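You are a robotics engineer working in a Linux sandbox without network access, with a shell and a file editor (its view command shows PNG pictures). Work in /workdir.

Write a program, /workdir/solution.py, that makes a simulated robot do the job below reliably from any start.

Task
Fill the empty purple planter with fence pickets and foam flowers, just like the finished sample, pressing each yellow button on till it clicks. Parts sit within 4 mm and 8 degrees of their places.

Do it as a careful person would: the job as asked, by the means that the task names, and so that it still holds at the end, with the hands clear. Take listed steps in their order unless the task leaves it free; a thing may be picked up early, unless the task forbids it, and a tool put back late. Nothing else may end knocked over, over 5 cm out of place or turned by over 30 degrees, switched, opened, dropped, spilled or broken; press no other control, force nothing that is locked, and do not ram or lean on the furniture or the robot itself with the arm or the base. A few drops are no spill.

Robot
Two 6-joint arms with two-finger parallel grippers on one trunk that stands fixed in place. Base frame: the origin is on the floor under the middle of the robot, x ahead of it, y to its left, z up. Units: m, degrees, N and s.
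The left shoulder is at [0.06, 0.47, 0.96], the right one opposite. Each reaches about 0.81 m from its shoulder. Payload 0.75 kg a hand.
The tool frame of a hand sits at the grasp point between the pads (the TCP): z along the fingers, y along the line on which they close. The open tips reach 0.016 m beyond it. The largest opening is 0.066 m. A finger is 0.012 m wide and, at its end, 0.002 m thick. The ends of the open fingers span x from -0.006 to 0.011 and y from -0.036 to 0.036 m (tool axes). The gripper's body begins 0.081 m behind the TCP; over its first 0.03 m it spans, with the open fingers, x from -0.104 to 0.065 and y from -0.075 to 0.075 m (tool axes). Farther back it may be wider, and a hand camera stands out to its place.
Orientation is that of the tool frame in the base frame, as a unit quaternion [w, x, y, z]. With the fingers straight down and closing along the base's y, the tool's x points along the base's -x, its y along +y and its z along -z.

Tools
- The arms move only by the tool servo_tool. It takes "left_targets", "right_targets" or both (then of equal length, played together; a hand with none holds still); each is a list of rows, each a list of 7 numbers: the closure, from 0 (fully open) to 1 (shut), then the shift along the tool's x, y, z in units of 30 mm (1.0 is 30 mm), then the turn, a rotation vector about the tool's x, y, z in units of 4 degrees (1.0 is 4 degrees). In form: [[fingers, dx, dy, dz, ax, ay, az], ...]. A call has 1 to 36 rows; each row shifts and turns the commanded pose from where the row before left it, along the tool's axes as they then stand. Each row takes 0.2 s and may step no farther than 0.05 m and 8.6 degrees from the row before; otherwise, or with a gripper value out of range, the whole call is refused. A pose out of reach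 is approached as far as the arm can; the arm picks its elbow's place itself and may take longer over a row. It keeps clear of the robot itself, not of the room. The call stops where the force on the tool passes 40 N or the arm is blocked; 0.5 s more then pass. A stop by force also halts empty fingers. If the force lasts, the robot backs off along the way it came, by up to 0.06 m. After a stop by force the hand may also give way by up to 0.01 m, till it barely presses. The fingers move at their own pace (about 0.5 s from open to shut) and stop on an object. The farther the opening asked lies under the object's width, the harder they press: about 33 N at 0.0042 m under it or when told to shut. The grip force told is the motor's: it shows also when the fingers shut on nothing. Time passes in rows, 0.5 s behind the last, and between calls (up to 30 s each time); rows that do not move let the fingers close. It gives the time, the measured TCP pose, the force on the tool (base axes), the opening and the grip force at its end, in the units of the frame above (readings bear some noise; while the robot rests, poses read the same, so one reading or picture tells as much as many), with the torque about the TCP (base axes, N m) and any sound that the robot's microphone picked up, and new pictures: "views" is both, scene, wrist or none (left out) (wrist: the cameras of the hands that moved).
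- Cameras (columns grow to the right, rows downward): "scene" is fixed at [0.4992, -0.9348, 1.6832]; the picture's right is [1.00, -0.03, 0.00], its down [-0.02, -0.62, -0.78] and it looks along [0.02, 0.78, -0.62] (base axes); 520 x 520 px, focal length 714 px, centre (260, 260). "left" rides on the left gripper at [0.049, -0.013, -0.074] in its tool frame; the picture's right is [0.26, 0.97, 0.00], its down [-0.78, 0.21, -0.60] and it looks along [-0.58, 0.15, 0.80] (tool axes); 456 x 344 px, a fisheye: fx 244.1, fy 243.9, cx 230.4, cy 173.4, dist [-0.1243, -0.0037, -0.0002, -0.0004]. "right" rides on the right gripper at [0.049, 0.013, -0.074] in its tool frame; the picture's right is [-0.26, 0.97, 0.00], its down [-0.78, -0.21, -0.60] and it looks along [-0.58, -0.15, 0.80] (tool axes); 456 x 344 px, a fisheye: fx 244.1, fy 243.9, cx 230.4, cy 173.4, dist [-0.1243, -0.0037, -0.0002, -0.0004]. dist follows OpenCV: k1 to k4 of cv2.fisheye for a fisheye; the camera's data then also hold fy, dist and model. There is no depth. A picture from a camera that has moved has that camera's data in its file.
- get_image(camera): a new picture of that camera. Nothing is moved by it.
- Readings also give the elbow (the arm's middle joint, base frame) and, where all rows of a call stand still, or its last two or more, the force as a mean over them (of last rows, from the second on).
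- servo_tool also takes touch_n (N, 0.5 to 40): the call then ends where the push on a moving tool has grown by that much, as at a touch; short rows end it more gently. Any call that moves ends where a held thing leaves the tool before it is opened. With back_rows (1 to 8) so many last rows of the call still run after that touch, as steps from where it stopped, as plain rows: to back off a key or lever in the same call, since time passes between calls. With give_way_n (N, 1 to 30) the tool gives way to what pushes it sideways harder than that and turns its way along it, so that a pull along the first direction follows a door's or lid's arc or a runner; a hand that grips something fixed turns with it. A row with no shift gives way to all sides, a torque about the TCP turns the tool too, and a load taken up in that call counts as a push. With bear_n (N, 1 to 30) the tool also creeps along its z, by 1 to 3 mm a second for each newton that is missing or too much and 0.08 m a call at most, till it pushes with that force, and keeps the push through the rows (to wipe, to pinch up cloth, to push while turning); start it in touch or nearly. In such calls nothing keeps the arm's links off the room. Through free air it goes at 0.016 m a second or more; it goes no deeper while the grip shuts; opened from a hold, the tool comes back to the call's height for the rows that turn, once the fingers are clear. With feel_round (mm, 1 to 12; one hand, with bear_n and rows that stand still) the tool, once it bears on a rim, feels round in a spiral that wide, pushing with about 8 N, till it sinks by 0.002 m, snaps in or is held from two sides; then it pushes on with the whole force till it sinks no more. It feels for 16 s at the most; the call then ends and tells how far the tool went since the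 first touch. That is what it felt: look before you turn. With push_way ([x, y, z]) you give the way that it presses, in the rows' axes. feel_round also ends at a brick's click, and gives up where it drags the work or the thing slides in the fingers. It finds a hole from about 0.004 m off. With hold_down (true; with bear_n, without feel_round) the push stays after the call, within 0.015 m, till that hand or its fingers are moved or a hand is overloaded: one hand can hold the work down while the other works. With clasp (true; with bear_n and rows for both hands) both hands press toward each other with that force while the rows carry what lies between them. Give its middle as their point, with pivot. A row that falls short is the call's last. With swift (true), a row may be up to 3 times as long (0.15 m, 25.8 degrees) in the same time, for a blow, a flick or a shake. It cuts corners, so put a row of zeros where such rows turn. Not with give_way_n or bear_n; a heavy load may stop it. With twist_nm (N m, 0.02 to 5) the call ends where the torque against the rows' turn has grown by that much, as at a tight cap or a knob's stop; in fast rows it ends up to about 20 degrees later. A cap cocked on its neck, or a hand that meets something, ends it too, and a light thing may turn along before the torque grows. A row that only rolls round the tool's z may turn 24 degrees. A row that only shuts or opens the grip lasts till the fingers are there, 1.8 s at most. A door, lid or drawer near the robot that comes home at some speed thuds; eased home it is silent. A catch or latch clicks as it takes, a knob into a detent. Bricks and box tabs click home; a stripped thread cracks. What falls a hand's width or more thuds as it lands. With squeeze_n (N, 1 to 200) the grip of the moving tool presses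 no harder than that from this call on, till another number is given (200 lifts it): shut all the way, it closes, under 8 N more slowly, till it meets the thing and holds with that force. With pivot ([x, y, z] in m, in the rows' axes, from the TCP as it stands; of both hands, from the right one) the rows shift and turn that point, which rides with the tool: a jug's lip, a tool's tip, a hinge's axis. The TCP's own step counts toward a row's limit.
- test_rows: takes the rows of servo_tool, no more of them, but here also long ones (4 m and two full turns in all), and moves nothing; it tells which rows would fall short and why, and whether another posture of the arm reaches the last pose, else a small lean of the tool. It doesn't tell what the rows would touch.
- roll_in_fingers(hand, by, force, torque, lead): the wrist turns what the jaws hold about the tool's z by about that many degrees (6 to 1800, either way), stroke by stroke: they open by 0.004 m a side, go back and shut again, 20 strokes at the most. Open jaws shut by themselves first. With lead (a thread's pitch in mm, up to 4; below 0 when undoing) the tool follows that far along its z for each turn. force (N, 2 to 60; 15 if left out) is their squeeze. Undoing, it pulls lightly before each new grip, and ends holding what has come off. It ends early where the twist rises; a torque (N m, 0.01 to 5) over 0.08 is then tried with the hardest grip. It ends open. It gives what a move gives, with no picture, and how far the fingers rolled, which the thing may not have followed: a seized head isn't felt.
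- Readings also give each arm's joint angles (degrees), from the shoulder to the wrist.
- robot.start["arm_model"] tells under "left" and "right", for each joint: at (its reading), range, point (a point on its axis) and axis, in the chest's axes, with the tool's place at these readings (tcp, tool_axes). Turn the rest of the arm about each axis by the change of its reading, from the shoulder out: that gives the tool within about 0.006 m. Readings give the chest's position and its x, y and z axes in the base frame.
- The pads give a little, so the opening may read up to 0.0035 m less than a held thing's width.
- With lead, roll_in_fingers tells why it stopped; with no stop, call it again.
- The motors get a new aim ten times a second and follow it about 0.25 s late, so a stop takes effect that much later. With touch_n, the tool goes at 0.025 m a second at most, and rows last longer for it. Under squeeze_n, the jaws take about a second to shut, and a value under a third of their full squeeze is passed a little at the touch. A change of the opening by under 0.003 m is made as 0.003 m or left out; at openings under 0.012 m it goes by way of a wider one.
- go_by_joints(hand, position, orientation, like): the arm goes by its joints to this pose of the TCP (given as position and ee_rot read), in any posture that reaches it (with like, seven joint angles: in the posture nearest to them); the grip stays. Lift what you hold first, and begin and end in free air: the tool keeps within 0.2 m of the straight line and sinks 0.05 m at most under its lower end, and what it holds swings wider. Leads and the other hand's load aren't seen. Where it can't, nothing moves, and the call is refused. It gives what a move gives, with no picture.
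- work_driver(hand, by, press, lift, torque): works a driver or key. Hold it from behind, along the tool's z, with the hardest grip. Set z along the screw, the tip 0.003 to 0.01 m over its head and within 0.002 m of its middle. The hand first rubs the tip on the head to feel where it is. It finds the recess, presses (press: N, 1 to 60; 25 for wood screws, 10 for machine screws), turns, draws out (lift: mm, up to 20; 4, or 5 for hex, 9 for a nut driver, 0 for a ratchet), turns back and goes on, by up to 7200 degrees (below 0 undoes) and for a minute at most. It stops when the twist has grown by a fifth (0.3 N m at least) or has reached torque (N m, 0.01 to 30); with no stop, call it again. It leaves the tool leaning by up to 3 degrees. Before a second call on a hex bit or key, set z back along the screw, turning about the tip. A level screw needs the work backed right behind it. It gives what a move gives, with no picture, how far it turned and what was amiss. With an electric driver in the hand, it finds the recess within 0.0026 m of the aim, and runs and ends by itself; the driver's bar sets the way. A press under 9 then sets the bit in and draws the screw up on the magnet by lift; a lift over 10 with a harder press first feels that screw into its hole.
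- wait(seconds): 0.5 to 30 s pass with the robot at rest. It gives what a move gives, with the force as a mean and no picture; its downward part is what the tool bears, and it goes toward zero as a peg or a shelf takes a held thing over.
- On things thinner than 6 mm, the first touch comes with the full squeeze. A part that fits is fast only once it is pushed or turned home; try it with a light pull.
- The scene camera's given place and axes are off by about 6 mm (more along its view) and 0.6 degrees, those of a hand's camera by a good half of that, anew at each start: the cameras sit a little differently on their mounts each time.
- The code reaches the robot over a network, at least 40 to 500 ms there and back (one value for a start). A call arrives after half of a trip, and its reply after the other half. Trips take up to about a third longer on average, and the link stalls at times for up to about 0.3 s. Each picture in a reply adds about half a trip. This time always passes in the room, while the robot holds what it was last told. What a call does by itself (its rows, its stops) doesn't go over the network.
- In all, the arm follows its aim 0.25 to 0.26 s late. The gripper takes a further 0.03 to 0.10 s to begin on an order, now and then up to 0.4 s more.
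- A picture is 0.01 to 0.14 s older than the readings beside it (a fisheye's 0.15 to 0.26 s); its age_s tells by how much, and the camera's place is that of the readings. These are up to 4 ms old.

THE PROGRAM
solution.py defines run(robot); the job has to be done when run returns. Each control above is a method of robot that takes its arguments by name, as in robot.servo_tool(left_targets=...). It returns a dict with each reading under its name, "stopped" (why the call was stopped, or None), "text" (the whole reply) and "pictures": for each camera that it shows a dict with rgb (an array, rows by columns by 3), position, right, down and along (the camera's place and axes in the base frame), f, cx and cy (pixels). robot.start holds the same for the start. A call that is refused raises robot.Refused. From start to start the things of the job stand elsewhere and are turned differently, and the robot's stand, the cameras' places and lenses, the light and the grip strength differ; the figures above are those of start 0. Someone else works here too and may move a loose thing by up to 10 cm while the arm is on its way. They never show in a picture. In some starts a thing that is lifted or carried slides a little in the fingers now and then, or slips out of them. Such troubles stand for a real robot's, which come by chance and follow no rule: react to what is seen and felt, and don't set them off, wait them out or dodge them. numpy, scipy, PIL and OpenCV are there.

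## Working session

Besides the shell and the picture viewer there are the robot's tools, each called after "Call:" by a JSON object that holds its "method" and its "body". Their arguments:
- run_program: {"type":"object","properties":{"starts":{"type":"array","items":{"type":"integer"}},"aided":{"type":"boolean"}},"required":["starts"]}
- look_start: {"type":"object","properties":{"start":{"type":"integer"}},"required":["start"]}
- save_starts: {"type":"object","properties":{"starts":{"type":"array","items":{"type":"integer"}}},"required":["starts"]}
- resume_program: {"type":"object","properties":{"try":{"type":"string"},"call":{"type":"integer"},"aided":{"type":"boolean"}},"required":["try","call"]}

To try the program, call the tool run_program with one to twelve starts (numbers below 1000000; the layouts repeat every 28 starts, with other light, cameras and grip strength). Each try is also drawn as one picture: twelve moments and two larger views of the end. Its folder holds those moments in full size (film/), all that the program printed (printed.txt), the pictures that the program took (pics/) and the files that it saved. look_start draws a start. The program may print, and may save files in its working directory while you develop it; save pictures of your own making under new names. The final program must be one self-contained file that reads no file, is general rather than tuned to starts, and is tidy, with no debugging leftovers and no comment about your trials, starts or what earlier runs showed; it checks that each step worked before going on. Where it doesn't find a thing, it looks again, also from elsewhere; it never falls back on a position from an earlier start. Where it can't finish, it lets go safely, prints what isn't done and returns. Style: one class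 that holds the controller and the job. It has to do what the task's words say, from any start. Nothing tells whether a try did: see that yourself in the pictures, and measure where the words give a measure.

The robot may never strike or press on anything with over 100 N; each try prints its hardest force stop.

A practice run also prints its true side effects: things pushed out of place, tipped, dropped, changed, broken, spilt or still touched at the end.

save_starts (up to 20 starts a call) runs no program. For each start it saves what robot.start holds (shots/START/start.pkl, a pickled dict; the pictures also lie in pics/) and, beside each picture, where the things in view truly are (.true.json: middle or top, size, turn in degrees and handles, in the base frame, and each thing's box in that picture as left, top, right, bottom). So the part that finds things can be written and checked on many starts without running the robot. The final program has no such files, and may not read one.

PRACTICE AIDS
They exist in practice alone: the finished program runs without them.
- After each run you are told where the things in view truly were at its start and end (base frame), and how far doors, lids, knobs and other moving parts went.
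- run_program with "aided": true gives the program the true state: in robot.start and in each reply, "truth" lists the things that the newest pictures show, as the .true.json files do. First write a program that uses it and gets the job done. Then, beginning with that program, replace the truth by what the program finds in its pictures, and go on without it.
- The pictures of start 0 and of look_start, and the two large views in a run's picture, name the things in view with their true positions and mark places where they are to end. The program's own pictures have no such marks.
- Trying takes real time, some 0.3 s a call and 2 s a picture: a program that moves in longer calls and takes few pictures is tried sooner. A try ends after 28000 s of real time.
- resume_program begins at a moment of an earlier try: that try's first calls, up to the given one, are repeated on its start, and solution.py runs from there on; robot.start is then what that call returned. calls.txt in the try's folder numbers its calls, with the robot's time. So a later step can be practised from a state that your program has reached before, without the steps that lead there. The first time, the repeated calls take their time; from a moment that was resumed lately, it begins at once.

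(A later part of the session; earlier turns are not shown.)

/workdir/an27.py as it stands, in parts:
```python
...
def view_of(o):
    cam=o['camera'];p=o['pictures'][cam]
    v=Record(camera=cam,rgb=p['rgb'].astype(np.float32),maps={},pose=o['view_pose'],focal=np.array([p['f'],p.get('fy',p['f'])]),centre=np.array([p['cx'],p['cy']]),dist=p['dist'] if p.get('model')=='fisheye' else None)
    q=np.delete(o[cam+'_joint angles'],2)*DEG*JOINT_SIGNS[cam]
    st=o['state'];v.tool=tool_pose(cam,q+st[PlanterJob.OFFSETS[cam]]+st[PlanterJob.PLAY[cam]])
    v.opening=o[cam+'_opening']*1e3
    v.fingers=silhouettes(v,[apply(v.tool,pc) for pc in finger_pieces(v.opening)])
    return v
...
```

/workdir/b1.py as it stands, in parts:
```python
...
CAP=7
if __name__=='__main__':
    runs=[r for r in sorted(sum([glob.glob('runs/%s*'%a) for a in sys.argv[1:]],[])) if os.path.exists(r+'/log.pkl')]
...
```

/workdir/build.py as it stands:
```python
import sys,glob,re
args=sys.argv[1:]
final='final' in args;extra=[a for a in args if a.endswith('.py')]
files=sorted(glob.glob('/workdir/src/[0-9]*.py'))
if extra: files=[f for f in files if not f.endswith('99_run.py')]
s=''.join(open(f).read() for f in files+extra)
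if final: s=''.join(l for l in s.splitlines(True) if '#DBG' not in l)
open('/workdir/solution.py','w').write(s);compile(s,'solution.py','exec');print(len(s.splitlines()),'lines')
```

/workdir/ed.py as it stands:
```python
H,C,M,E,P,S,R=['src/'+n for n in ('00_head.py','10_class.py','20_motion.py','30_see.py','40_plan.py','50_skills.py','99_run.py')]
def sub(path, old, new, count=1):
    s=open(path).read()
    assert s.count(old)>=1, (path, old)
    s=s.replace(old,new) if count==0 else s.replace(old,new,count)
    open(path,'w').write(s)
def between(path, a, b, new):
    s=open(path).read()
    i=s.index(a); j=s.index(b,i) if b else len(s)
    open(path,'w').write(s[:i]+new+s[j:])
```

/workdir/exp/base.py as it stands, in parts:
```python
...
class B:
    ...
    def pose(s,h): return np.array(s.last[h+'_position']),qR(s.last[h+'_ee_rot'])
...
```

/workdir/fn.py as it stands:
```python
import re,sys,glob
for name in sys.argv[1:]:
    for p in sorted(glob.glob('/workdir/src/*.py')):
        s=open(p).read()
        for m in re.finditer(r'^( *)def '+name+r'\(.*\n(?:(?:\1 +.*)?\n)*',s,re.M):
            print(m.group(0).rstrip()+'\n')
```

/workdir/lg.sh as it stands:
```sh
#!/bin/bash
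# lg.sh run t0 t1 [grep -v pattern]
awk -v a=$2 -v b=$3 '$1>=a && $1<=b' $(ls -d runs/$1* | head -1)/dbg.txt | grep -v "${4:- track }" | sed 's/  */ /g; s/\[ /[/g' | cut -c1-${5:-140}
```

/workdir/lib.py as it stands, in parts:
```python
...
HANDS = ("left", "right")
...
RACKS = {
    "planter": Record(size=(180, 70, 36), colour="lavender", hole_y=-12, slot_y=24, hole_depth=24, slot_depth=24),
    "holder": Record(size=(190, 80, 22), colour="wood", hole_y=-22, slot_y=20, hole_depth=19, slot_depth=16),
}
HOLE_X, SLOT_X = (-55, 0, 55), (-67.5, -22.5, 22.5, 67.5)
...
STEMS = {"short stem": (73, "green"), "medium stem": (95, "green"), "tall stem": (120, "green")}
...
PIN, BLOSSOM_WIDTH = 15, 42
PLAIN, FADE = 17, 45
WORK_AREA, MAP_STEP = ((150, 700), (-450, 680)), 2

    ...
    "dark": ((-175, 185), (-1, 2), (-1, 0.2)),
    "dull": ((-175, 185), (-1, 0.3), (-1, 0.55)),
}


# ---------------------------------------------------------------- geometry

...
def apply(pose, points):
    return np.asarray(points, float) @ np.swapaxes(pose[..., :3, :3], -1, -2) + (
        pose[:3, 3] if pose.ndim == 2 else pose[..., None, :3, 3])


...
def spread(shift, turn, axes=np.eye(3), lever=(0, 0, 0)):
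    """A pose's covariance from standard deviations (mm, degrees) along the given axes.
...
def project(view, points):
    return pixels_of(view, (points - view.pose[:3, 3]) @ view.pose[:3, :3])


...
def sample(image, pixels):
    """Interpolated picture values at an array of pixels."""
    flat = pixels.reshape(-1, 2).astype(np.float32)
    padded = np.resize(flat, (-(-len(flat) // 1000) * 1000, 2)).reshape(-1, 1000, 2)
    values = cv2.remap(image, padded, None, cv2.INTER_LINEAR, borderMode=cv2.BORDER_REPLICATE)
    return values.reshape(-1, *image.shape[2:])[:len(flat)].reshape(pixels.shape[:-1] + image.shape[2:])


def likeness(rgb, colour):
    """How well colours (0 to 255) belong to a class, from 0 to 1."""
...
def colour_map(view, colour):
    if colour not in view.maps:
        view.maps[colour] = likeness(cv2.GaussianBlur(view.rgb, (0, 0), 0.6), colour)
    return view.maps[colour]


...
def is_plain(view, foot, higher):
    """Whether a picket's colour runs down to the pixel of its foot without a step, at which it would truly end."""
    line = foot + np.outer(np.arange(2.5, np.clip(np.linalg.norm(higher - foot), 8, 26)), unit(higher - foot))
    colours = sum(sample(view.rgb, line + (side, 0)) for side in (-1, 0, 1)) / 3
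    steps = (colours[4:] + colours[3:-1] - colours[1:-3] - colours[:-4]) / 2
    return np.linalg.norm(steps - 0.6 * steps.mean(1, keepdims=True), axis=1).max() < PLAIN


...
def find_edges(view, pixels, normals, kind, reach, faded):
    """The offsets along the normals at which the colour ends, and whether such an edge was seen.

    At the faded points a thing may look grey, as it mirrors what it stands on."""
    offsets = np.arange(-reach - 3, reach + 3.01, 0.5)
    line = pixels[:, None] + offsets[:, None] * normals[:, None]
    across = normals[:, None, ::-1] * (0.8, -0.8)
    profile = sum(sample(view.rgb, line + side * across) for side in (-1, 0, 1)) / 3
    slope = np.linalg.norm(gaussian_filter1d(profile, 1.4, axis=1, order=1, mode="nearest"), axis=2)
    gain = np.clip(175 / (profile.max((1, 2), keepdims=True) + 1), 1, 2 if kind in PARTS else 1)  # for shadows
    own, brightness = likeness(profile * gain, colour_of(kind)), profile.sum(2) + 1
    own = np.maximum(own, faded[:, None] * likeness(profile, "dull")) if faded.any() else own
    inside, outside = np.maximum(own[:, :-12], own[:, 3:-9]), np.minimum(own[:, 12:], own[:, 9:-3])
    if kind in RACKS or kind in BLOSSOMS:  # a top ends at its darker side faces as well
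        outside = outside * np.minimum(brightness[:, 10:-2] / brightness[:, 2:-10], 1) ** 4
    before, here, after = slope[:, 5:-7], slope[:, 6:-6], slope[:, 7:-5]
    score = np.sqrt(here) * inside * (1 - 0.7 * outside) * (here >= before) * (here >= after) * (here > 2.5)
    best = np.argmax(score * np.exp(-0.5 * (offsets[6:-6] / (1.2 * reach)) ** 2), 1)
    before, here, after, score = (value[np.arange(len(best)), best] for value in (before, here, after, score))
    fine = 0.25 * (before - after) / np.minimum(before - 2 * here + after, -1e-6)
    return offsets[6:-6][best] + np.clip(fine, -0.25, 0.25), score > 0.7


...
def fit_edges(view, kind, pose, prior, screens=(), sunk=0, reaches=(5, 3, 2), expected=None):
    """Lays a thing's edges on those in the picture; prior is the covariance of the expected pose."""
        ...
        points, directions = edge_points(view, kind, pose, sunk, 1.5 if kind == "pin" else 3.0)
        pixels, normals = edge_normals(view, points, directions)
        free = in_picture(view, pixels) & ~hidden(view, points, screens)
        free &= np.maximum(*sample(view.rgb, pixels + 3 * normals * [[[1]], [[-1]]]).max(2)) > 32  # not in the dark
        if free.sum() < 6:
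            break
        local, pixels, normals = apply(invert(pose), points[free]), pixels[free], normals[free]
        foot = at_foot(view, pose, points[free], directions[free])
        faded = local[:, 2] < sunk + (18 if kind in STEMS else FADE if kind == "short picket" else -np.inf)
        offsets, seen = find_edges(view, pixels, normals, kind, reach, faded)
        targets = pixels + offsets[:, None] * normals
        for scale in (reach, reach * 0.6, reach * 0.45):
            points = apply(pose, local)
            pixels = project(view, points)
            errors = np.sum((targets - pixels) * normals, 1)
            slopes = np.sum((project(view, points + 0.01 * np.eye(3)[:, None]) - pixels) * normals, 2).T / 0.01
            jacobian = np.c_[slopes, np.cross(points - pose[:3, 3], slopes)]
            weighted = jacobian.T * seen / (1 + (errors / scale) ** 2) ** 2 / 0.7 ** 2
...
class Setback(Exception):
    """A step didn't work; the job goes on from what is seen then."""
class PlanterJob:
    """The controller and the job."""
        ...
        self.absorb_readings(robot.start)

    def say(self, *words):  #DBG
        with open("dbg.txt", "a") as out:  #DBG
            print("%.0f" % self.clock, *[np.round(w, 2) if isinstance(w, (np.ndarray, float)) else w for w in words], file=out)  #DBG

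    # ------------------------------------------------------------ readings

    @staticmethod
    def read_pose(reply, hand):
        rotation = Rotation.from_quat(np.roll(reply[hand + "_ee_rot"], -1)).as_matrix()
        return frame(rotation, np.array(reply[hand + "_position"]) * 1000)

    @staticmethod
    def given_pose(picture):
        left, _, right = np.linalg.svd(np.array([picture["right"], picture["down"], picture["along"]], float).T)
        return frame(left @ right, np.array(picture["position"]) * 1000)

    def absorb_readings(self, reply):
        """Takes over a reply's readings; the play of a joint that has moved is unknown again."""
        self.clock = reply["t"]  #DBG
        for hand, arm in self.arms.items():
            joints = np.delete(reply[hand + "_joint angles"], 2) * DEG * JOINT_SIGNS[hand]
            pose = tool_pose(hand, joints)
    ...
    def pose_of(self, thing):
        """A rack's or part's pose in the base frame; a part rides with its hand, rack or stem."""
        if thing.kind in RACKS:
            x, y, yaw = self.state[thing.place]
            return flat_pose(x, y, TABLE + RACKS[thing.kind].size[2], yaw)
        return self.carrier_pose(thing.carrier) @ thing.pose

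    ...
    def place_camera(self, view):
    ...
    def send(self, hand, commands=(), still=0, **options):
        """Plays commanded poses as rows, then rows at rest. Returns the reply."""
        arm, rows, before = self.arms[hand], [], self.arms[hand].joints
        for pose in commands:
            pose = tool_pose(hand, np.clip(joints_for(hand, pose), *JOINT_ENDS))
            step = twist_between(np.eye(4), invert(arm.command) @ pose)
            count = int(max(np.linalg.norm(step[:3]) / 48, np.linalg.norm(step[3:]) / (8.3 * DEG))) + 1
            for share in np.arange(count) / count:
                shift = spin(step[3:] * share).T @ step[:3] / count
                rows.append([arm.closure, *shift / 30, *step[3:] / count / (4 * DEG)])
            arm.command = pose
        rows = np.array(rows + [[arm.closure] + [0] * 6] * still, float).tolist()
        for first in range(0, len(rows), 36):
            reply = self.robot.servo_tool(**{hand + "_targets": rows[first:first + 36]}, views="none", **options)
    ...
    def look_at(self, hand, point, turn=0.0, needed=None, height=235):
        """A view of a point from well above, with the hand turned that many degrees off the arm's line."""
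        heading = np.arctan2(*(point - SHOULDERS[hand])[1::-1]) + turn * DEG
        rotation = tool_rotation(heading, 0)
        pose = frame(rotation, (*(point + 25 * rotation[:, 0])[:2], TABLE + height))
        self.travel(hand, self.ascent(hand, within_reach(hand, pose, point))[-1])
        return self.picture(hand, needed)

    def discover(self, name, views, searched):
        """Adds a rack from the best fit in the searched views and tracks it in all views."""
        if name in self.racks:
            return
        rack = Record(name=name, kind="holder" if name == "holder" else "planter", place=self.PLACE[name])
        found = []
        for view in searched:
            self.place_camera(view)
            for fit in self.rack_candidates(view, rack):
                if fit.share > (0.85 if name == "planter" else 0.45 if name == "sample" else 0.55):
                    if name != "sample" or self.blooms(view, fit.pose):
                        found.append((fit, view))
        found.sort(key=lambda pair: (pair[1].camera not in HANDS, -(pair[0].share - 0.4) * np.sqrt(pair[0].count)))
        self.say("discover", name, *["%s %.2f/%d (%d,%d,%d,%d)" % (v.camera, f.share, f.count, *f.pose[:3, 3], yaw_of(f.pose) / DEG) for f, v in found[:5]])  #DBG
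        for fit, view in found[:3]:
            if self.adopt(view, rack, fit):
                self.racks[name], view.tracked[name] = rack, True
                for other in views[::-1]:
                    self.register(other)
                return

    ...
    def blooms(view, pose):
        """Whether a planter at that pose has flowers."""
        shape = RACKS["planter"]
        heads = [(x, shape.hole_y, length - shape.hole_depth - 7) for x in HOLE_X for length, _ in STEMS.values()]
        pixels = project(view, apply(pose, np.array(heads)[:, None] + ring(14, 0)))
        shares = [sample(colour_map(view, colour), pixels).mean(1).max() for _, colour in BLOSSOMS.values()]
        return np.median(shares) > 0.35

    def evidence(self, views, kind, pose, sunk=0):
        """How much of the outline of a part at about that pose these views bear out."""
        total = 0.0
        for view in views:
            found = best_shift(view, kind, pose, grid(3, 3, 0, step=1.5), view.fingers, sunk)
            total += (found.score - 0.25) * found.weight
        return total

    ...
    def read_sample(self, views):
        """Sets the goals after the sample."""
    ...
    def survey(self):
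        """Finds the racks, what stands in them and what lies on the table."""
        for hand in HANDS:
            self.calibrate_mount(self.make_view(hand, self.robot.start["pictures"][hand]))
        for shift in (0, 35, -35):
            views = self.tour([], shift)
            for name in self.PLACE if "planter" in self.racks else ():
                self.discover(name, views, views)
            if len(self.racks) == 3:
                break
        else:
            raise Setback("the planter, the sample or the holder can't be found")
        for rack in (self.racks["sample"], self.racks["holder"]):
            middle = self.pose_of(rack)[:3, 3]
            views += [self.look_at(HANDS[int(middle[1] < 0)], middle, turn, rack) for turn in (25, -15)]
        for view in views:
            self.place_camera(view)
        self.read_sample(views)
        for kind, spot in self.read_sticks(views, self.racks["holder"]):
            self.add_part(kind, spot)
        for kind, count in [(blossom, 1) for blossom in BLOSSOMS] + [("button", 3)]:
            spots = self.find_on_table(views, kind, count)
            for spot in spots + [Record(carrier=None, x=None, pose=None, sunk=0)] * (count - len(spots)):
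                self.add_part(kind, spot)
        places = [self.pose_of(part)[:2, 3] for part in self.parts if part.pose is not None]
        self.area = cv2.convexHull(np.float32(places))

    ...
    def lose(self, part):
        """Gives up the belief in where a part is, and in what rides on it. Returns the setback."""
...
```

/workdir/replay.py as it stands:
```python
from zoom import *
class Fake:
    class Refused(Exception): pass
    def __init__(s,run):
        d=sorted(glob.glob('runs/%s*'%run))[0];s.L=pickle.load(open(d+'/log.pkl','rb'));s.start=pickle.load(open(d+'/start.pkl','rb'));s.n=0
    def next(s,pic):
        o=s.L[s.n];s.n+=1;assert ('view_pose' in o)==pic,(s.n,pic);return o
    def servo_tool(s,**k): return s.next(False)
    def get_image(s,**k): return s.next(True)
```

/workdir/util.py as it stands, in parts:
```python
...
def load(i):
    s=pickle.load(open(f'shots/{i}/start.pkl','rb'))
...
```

View /workdir/v/a.png

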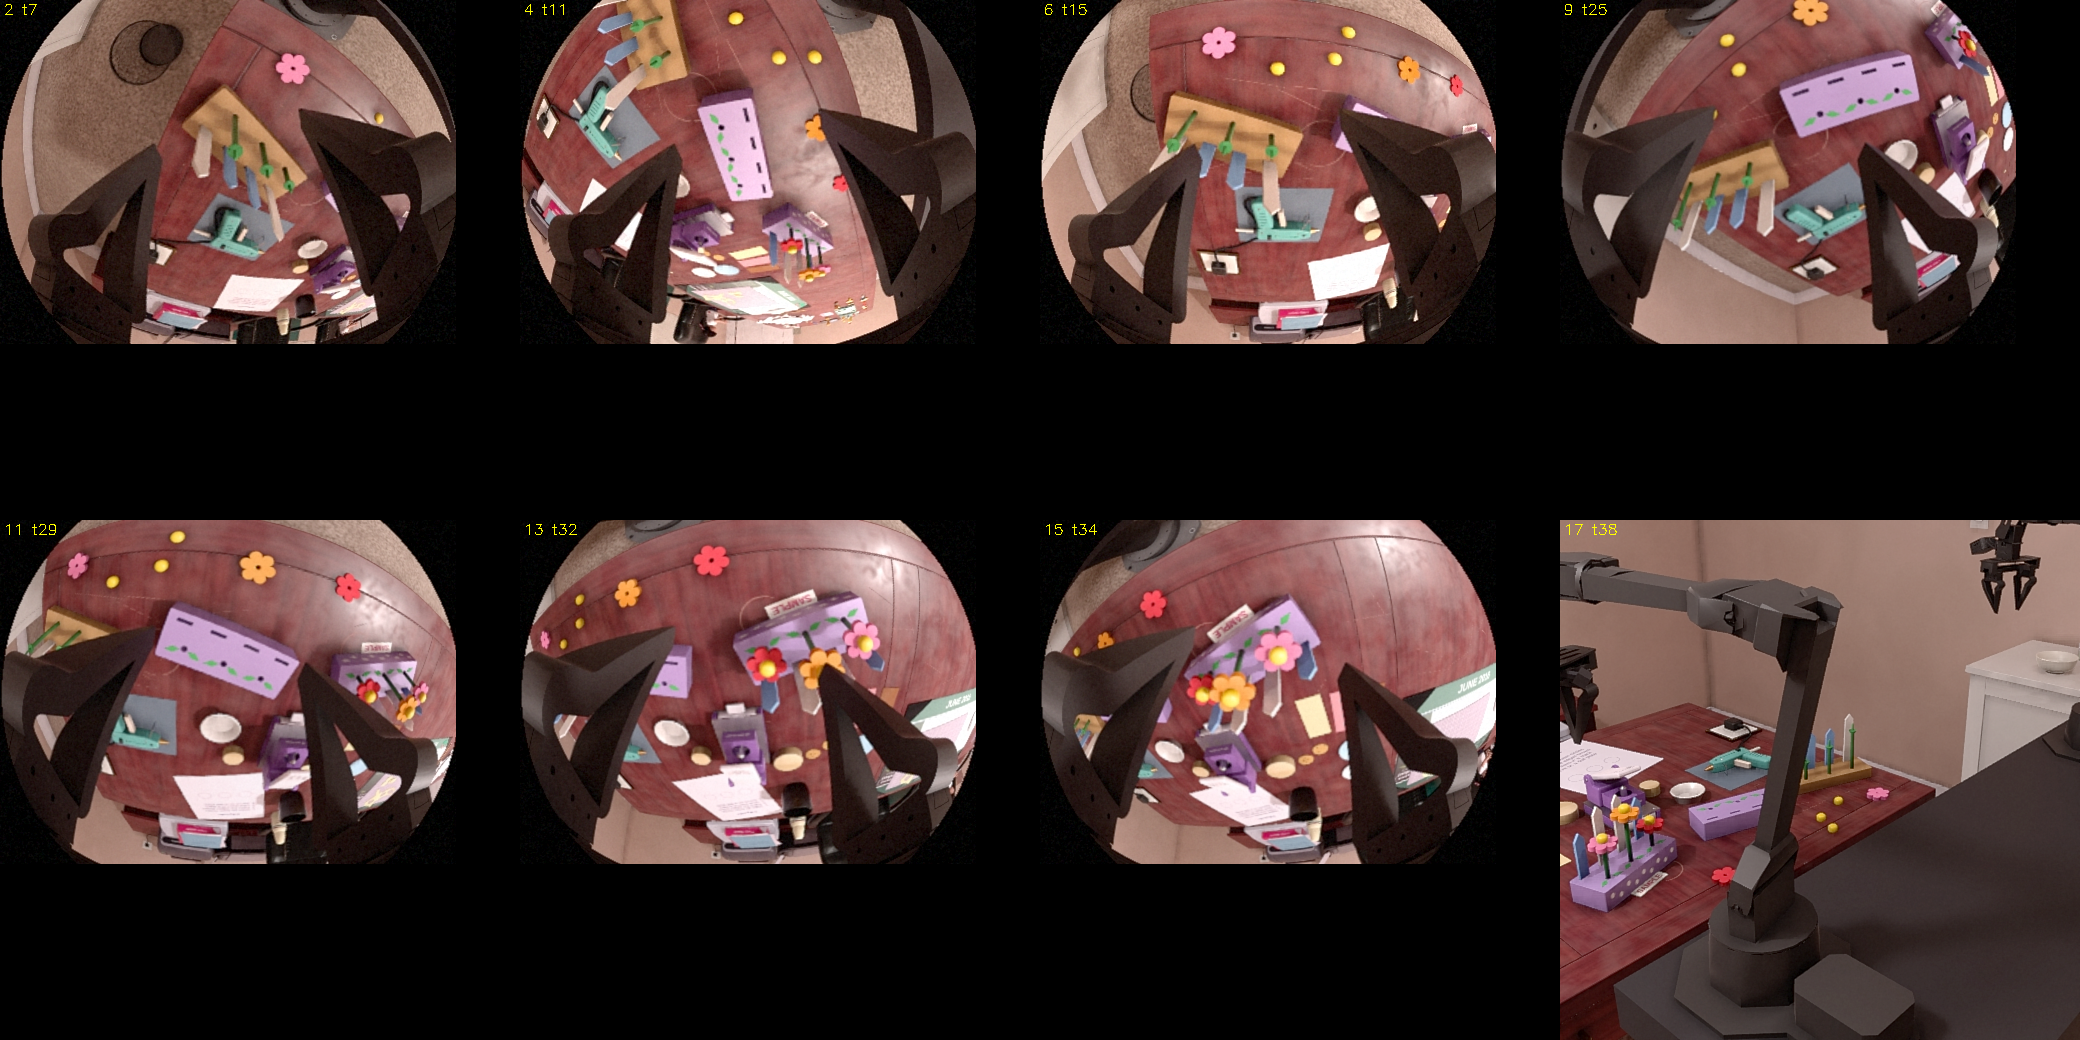

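```bash
cd /workdir && python3 fn.py blooms register read_sticks read_sample; cat t4.py | head -40
```

```text
    def blooms(view, pose):
        """Whether a planter at that pose has flowers."""
        shape = RACKS["planter"]
        heads = [(x, shape.hole_y, length - shape.hole_depth - 7) for x in HOLE_X for length, _ in STEMS.values()]
        pixels = project(view, apply(pose, np.array(heads)[:, None] + ring(14, 0)))
        shares = [sample(colour_map(view, colour), pixels).mean(1).max() for _, colour in BLOSSOMS.values()]
        return np.median(shares) > 0.35

    def register(self, view, needed=None):
        """Tracks the racks in a view; one that is needed or in plain sight is searched if it has gone."""
        self.place_camera(view)
        if "planter" in self.racks:
            self.balance(view)
        for name, rack in sorted(self.racks.items(), key=lambda item: (item[0] != "planter", item[1] is not needed)):
            if name in view.tracked:
                continue
            self.last_fit = None  #DBG
            found = self.track(view, rack)
            if self.last_fit is not None:  #DBG
                self.say("  track", len(self.log) - 1, view.camera, name, found, self.last_fit.share, self.last_fit.count, getattr(self.last_fit, "chi", ""), getattr(self.last_fit, "surprise", np.zeros(6)) * np.r_[1, 1, 1, [1 / DEG] * 3])  #DBG
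            middle = project(view, self.pose_of(rack)[:3, 3])
            if found is False and (rack is needed or in_picture(view, middle, 30)):
                found = self.refind(view, rack)
            view.tracked[name] = found

    def read_sticks(self, views, rack):
        """The kinds and spots of the pickets and stems that stand in a rack, from left to right."""
        found, sticks = {}, []
        for kinds, row, leans in ((2 * list(PICKETS), SLOT_X, (0, -4, 4)), (list(STEMS), HOLE_X, (0,))):
            for kind, x, lean in product(set(kinds), row, leans):
                spot = self.station(rack, x)
                spot.pose = turned(spot.pose, np.array([lean * DEG, 0, 0]), spot.pose[:3, 3] + spot.sunk / 2 * UP)
                score = self.evidence(views, kind, self.spot_pose(spot), spot.sunk)
                if score > found.get((kind, x), (-np.inf,))[0]:
                    found[kind, x] = score, spot
            order = max(permutations(kinds), key=lambda order: sum(found[key][0] for key in zip(order, row)))
            sticks += [(kind, found[kind, x][1]) for kind, x in zip(order, row)]
        self.say("sticks", rack.name, *["%s%d:%d" % (k[0] + k.split()[1][0], x, v[0]) for (k, x), v in found.items()])  #DBG
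        return sticks

    def read_sample(self, views):
        """Sets the goals after the sample."""
        sample = self.racks["sample"]
        flowers = {}
        for x, stem, blossom in product(HOLE_X, STEMS, BLOSSOMS):
            pose = self.spot_pose(self.station(sample, x)) @ flat_pose(0, 0, PARTS[stem][0] - PIN, 0)
            flowers[x, stem, blossom] = pose, self.evidence(views, blossom, pose)
        stems, blossoms = max(product(permutations(STEMS), permutations(BLOSSOMS)),
                              key=lambda pair: sum(flowers[key][1] for key in zip(HOLE_X, *pair)))
        self.goals = [self.goal(kind, spot.x) for kind, spot in self.read_sticks(views, sample) if kind in PICKETS]
        for x, stem, blossom in zip(HOLE_X, stems, blossoms):
            yaw = max(np.arange(-30, 30, 5) * DEG,
                      key=lambda yaw: self.evidence(views, blossom, flowers[x, stem, blossom][0] @ frame(about(2, yaw))))
            self.say("flower", x, stem, blossom, flowers[x, stem, blossom][1], yaw / DEG, sorted(int(v[1]) for k, v in flowers.items() if k[0] == x)[-2])  #DBG
            self.goals.append(self.goal(stem, x))
            self.goals.append(self.goal(blossom, x, stem, yaw, self.goals[-1]))
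            self.goals.append(self.goal("button", x, stem, 0, self.goals[-1]))
        for goal in self.goals:
            self.add_part(goal.kind, Record(**{**vars(goal), "carrier": sample}), sample=True)

from replay import *
for r in sys.argv[1:]:
    j=PlanterJob(Fake(r));t=time.time();j.survey();print('cpu',time.time()-t)
```

```bash
cd /workdir && python3 - <<'E'
from ed import *
sub(E,'''                    if name != "sample" or self.blooms(view, fit.pose):
''','''                    if name == "planter" or (self.blooms if name == "sample" else self.sprouts)(view, fit.pose):
''')
sub(E,'''    def evidence(self, views''','''    @staticmethod
    def sprouts(view, pose):
        """Whether a holder at that pose has stems."""
        shafts = apply(pose, np.array([[(x, RACKS["holder"].hole_y, z) for z in range(10, 40, 5)] for x in HOLE_X]))
        green = cv2.dilate(colour_map(view, "green"), np.ones((7, 7)))
        return np.median(sample(green, project(view, shafts)).mean(1)) > 0.5

    def evidence(self, views''')
between(E,'''            if len(self.racks) == 3:
                break
''','''        for view in views:
            self.place_camera(view)
        self.read_sample(views)''','''            for name in ("sample", "holder") if len(self.racks) == 3 else ():
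                middle = self.pose_of(self.racks[name])[:3, 3]
                views += [self.look_at(HANDS[int(middle[1] < 0)], middle, turn, self.racks[name]) for turn in (25, -15)]
                if name == "holder" and not any(self.sprouts(view, self.pose_of(self.racks[name])) for view in views[-2:]):
                    del self.racks[name]
            if len(self.racks) == 3:
                break
        else:
            raise Setback("the planter, the sample or the holder can't be found")
''')
E
cat > t6.py <<'E'
from replay import *
from multiprocessing import Pool
def one(r):
    out=[]
    PlanterJob.say=lambda s,*w: out.append(' '.join(map(str,w))) if w[0]=='discover' and w[1]=='holder' or w[:2]==('sticks','holder') else None
    j=PlanterJob(Fake(r))
    try: j.survey()
    except BaseException as e: out.append('EXC '+repr(e)[:50])
    return r[4:]+' '+' | '.join(o[:150] if o[0]=='d' else o[:13] for o in out)
if __name__=='__main__':
    rs=[os.path.basename(r) for a in sys.argv[1:] for r in sorted(glob.glob('runs/%s*'%a)) if os.path.exists(r+'/log.pkl')]
    with Pool(2) as p:
        for o in p.imap(one,rs): print(o)
E
cat replay.py | head -20; python3 t6.py 029 028 2>&1 | sed 's/right/R/g; s/left/L/g; s/discover holder//' | cut -c1-190
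```

```text
from zoom import *
class Fake:
    class Refused(Exception): pass
    def __init__(s,run):
        d=sorted(glob.glob('runs/%s*'%run))[0];s.L=pickle.load(open(d+'/log.pkl','rb'));s.start=pickle.load(open(d+'/start.pkl','rb'));s.n=0
    def next(s,pic):
        o=s.L[s.n];s.n+=1;assert ('view_pose' in o)==pic,(s.n,pic);return o
    def servo_tool(s,**k): return s.next(False)
    def get_image(s,**k): return s.next(True)
start206  R 0.68/87 (476,-95,781,-108) R 0.62/127 (475,-95,781,-108) R 0.60/115 (475,-96,783,-108) | EXC Assertion
start207  R 0.66/151 (442,-97,782,-94) L 0.71/65 (444,-100,779,-94) R 0.61/123 (443,-98,782,-95) L 0.65/82 (442,-97,783,-94) L  | sticks holder
start209  R 0.75/110 (353,-238,781,-120) R 0.64/95 (353,-241,779,-120) scene 0.78/107 (354,-235,785,-120) | sticks holder
start212  R 0.66/149 (465,-149,782,-89) R 0.62/97 (466,-150,781,-89) L 0.63/63 (469,-156,774,-89) scene 0.70/208 (469,-147,778,-89) | sticks holder
start213  R 0.70/124 (498,-167,783,-89) R 0.68/56 (498,-168,783,-89) L 0.61/75 (498,-165,784,-88) scene 0.63/100 (493,-171,781,-89) | sticks holder
start214  R 0.64/137 (461,-31,782,-77) R 0.62/125 (460,-31,784,-78) scene 0.64/105 (469,-35,782,-78) | sticks holder
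start215  R 0.64/151 (420,-247,781,-93) R 0.62/98 (419,-245,783,-93) scene 0.73/187 (437,-246,784,-92) | sticks holder
start216  R 0.64/143 (465,-126,783,-88) R 0.65/119 (465,-125,783,-88) L 0.66/73 (467,-126,779,-87) scene 0.79/178 (472,-129,785,-89)  | sticks holder
start14  R 0.69/108 (509,-90,778,-88) R 0.68/103 (511,-91,778,-88) R 0.58/112 (508,-89,779,-89) L 0.57/95 (511,-97,777,-89) scen | sticks holder
start197  R 0.64/142 (449,-134,782,-89) R 0.63/134 (448,-134,784,-89) L 0.61/74 (448,-132,782,-89) scene 0.69/84 (449,-133,783,-90) | sticks holder
start198  R 0.67/143 (435,-139,780,-81) R 0.60/125 (435,-139,780,-82) L 0.62/50 (436,-137,783,-81) scene 0.75/171 (436,-140,783,-82) | sticks holder
start199  R 0.66/146 (454,-150,782,-89) R 0.65/137 (455,-149,783,-89) L 0.67/57 (461,-158,773,-89) scene 0.74/195 (457,-148,780,-89) | sticks holder
start201  R 0.65/148 (451,-141,782,-85) R 0.60/136 (451,-141,783,-84) L 0.67/60 (453,-144,778,-85) scene 0.76/123 (453,-144,786,-85) | sticks holder
start203  R 0.65/145 (460,-158,782,-88) R 0.65/103 (460,-159,782,-88) scene 0.61/72 (465,-160,777,-88) | sticks holder
start205  R 0.66/143 (425,-133,783,-76) L 0.72/92 (428,-132,783,-75) R 0.59/125 (427,-134,781,-76) L 0.59/78 (437,-168,786,-75) sc | sticks holder
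start8  R 0.66/132 (469,-128,782,-90) R 0.64/127 (468,-125,781,-90) R 0.67/78 (467,-126,785,-90) L 0.60/78 (468,-125,782,-90) s | sticks holder
```

```bash
cd /workdir && ./lg.sh 029_start213 160 194 "probe|spin|holder|sample" 130 | head -22; ./lg.sh 029_start216 823 900 "probe|spin|track" 130 | head -20
```

```text
162 track 85 right holder True 1.0 46 1.1 [0.15 0.15 0.13 -0.26 -0.41 -0.02]
162 locate 85 medium stem held *0.79/91/1.0 0.84/91/1.0 0.84/91/1.0 [4.13 -0.41 0.08 -0.34 -2.43 -0.28]
162 spin 20 1.3
167 track 87 right planter True 0.76 164 0.8 [-0.96 0.77 -0.28 -0.04 0.11 -0.02]
167 track 87 right holder None 1.0 16 [0. 0. 0. 0. 0. 0.]
167 track 87 right sample None 1.0 27 [0. 0. 0. 0. 0. 0.]
167 locate 87 medium stem held 0.78/92/1.0 *0.89/92/1.0 0.86/93/1.0 [0.31 -0.3 0.04 0.12 -0.17 0.2 ]
167 spin 20 1.34
167 spin 20 1.34
171 track 89 right planter True 0.72 207 3.33 [0.18 0.37 -0.67 -0.41 0.89 -0. ]
171 locate 89 medium stem held *0.62/94/1.0 0.62/93/1.0 0.66/83/0.0 [-0.01 -0.09 0.01 -0.06 0.01 0.02]
173 track 91 right planter False 0.49 211 [0. 0. 0. 0. 0. 0.]
173 locate 91 medium stem held *0.60/94/1.0 0.61/93/1.0 0.61/85/0.1 [0.08 0.05 -0.03 0.03 -0.06 0.01]
173 NOTE rack not tracked
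176 track 95 right planter False 0.48 223 [0. 0. 0. 0. 0. 0.]
176 NOTE rack not tracked
176 attempt 0 0.42 0.0 [-0. -0. 0.]
177 probe [-0.94 -1.08 3.27] off 2.14 step 2.0 force 0.0 [12.2 14. 1.7]
178 probe [0.8 0.4 3.92] off 0.32 step 0.0 force 0.0 [-4.9 -4. 1.9]
179 probe [0.8 0.49 3.84] off 0.25 step 0.0 force 0.0 [-4.8 -5.4 2.4]
180 probe [1.59 1.32 3.55] off 1.21 step 2.0 force 1.1 [6.4 6. 4.9]
180 probe [0.87 0.84 2.52] off 0.60 step 2.0 force 0.6 [3.5 2.5 0.3]
823 track 558 right planter None 0.89 27 [0. 0. 0. 0. 0. 0.]
823 track 558 right holder True 1.0 100 1.81 [-0.05 0.6 -0.16 0.37 -0.52 0.04]
823 locate 558 tall picket *0.96/47/0.0 0.96/47/0.0 [0.23 -0.32 -0.93 -0.16 -0.74 0.47]
823 PLAN bbu+55:L0/17=10 bbu-55:L18/17=11 obl+0:L10/42=10 bbu+0:L18/17=11
839 track 562 left planter True 0.98 82 2.16 [-0.95 0.16 0.44 0.1 -0.37 0.15]
839 track 562 left holder True 1.0 94 3.45 [-1.03 0.43 0.16 0.03 -0.32 -0.28]
839 locate 562 button *1.00/17/0.0 1.00/17/0.0 [3.36 1.69 0.03 0.01 -0. 2.34]
843 locate 564 button 0.00/38/0.0 0.00/38/0.0 [0. 0. 0. 0. 0. 0.]
843 LOST button
843 SETBACK the button is not where it should be
856 track 567 right planter True 0.98 49 0.64 [-0.46 -0.23 0.25 -0.08 -0.34 0.1 ]
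856 track 567 right holder True 0.99 75 1.05 [-0.17 -0.12 -0.05 -0.06 -0.33 -0.34]
856 track 567 right sample None 0.91 23 [0. 0. 0. 0. 0. 0.]
860 track 569 right planter None 0.87 23 [0. 0. 0. 0. 0. 0.]
860 track 569 right holder True 0.98 59 4.95 [-1.95 0.59 0.18 -0.33 -0.46 -0.42]
860 track 569 right sample None 0.0 0 [0. 0. 0. 0. 0. 0.]
864 track 571 right planter None 1.0 14 [0. 0. 0. 0. 0. 0.]
864 track 571 right holder True 1.0 130 5.0 [-1.04 0.07 0.29 -0.02 -0.53 -0.29]
864 track 571 right sample True 0.83 42 0.31 [-0.49 0.13 0.47 0.1 0.26 0.13]
864 table button 378.0 20.0 0.9823023
```

```bash
cd /workdir && python3 show.py 029_start213 160 194 i=89,95 c=2 s=2 o=1 crop=60,0,400,230
```

```text
2
```

View /workdir/v/a.png

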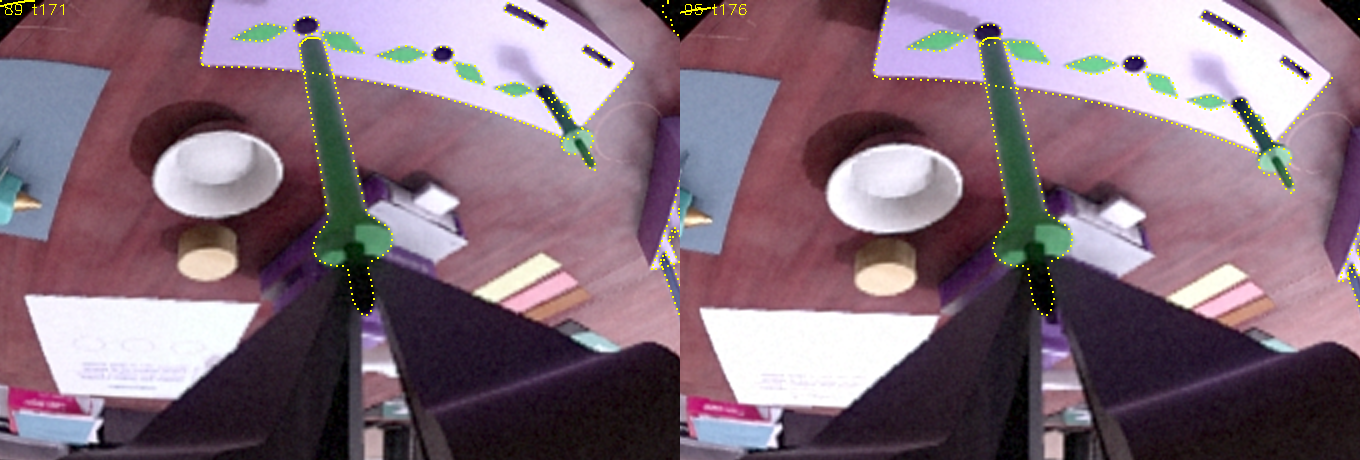

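```bash
cd /workdir && python3 - <<'E'
from ed import *
sub(H,'''        faded = local[:, 2] < sunk + (18 if kind in STEMS else FADE if kind == "short picket" else -np.inf)
''','''        faded = local[:, 2] < sunk + FADING.get(kind, -np.inf)
''')
sub(H,'PLAIN, FADE = 17, 45\n','')
sub(H,'.max() < PLAIN','.max() < 17')
sub(H,'''    "dull": ((-175, 185), (-1, 0.3), (-1, 0.55)),
}
''','''    "dull": ((-175, 185), (-1, 0.3), (-1, 0.55)),
    "glare": ((-175, 185), (-1, 0.22), (0.8, 2)),
}
FADING = {"planter": 1, "short picket": 45, **dict.fromkeys(STEMS, 18)}  # up to these heights the colour may fade
''')
sub(H,'''    At the faded points a thing may look grey, as it mirrors what it stands on."""''','''    At the faded points a stick may look grey, as it mirrors what it stands on, and a rack white with glare."""''')
sub(H,'''    own = np.maximum(own, faded[:, None] * likeness(profile, "dull")) if faded.any() else own
''','''    if faded.any():
        own = np.maximum(own, faded[:, None] * likeness(profile, "glare" if kind in RACKS else "dull"))
''')
E
cat > b4.py <<'E'
from dev import *
from an27 import view_of
import lib
for run,ks in (('029_start213',(87,89,91,95)),('029_start207',range(30,700,14))):
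    L=pickle.load(open('runs/'+run+'/log.pkl','rb'));out=[]
    for k in ks:
        while 'view_pose' not in L[k]: k+=1
        o=L[k];v=view_of(o);r=o['racks'];pose=r['planter'] if isinstance(r,dict) else r[0][1]
        res=[]
        for f in (1,-9):
            lib.FADING['planter']=f
            fit=fit_edges(v,'planter',pose,spread(2,0.5),v.fingers,reaches=(7,4,3,2));res.append(fit)
        if fit.count>40: out.append('%.2f>%.2f(%.1f)'%(res[1].share,res[0].share,np.linalg.norm(res[0].pose[:3,3]-res[1].pose[:3,3])))
    print(run,*out)
E
python3 b4.py
```

```text
029_start213 0.70>0.90(0.1) 0.80>0.93(0.0) 0.45>0.93(3.1) 0.48>0.92(2.7)
029_start207 0.99>1.00(0.1) 0.99>1.00(0.1) 0.94>0.95(0.0) 0.91>0.91(0.0) 1.00>1.00(0.0) 0.87>0.86(0.1) 0.88>0.88(0.0) 0.95>0.95(0.0) 0.76>0.76(0.0) 0.75>0.75(0.0) 0.74>0.74(0.0) 0.78>0.78(0.0) 0.93>0.93(0.0) 0.89>0.89(0.0) 0.80>0.80(0.0) 0.83>0.83(0.0) 0.83>0.83(0.0) 0.80>0.84(0.1) 1.00>1.00(0.0) 0.57>0.57(0.0) 0.62>0.62(0.0) 0.79>0.79(0.0) 0.87>0.87(0.0) 0.82>0.82(0.0) 0.80>0.81(0.0) 0.70>0.70(0.0) 0.64>0.65(0.0) 0.64>0.64(0.0) 0.74>0.74(0.0) 0.60>0.63(0.0) 0.62>0.66(0.0) 0.61>0.61(0.0) 0.65>0.65(0.0) 0.78>0.78(0.0) 0.58>0.58(0.0) 0.61>0.62(0.0) 0.53>0.53(0.0) 0.38>0.38(0.0) 0.68>0.67(0.1)
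```

```bash
cd /workdir && cat > src/98_drop.py <<'E'
    def dropper(self, hand):  #DBG
        arm = self.arms[hand]  #DBG
        if not hasattr(self, "rng"):  #DBG
            self.rng = np.random.default_rng(int(abs(self.robot.start["left_position"][0] * 1e4 + self.robot.start["right_force"][1] * 1e5)))  #DBG
            self.drops, self.carries, self.carried = {1 + int(self.rng.integers(3)), 5 + int(self.rng.integers(4)), 11 + int(self.rng.integers(6))}, 0, None  #DBG
        if arm.held is not None and arm.grasp is not None and self.carried is None:  #DBG
            self.carried, self.carries, self.calls = arm.held, self.carries + 1, 2 + int(self.rng.integers(4))  #DBG
        if all(a.held is None for a in self.arms.values()):  #DBG
            self.carried = None  #DBG
        elif arm.held is not None and self.carries in self.drops:  #DBG
            self.calls -= 1  #DBG
            if self.calls < 0:  #DBG
                self.drops.discard(self.carries)  #DBG
                self.say("NOTE DROP", arm.held.kind, self.pose_of(arm.held)[:3, 3])  #DBG
                self.robot.servo_tool(**{hand + "_targets": [[max(arm.closure * 0, 1 - (arm.opening + 9) / 66)] + [0] * 6] * 3 + [[1] + [0] * 6] * 4}, views="none")  #DBG
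                self.absorb_readings(self.robot.wait(seconds=1))  #DBG
                raise self.lose(arm.held)  #DBG
E
python3 - <<'E'
from ed import *
sub(M,'''        arm, rows, before = self.arms[hand], [], self.arms[hand].joints
''','''        arm, rows, before = self.arms[hand], [], self.arms[hand].joints
        if hasattr(self, "dropper"):  #DBG
            self.dropper(hand)  #DBG
''')
E
python3 build.py
cat > dr.py <<'E'
"""where dropped things landed, and what happened next"""
import sys,glob,pickle,numpy as np,re
for run in sorted(sum([glob.glob('runs/%s*'%a) for a in sys.argv[1:]],[])):
    L=pickle.load(open(run+'/log.pkl','rb'));lines=open(run+'/dbg.txt').read().split('\n')
    for n,l in enumerate(lines):
        if 'DROP' in l or 'left the tool' in l:
            t=float(l.split()[0]);kind=lines[n+1].split('LOST ')[-1];key={'picket':kind.split()[0]+' fence','stem':kind.split()[0]+' flower stem','blossom':'blossom','button':'button'}[kind.split()[-1]]
            before={(tuple(x['centre'][:2])) for o in L if o['t']<t-12 for x in o.get('truth',[]) if key in x['name']}
            seen={}
            for o in L:
                if t+2<o['t']<t+32:
                    for x in o.get('truth',[]):
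                        if key in x['name'] and min([np.hypot(x['centre'][0]-b[0],x['centre'][1]-b[1]) for b in before]+[1])>.003: seen.setdefault(tuple(np.round(np.array(x['centre'])*1e3).astype(int).tolist()),(x.get('tilt'),x.get('foot_top_z','')))
            print(run[5:],int(t),kind,re.findall(r'\[.*\]',l),'->',list(seen.items())[:2])
E
```

```text
2105 lines
```

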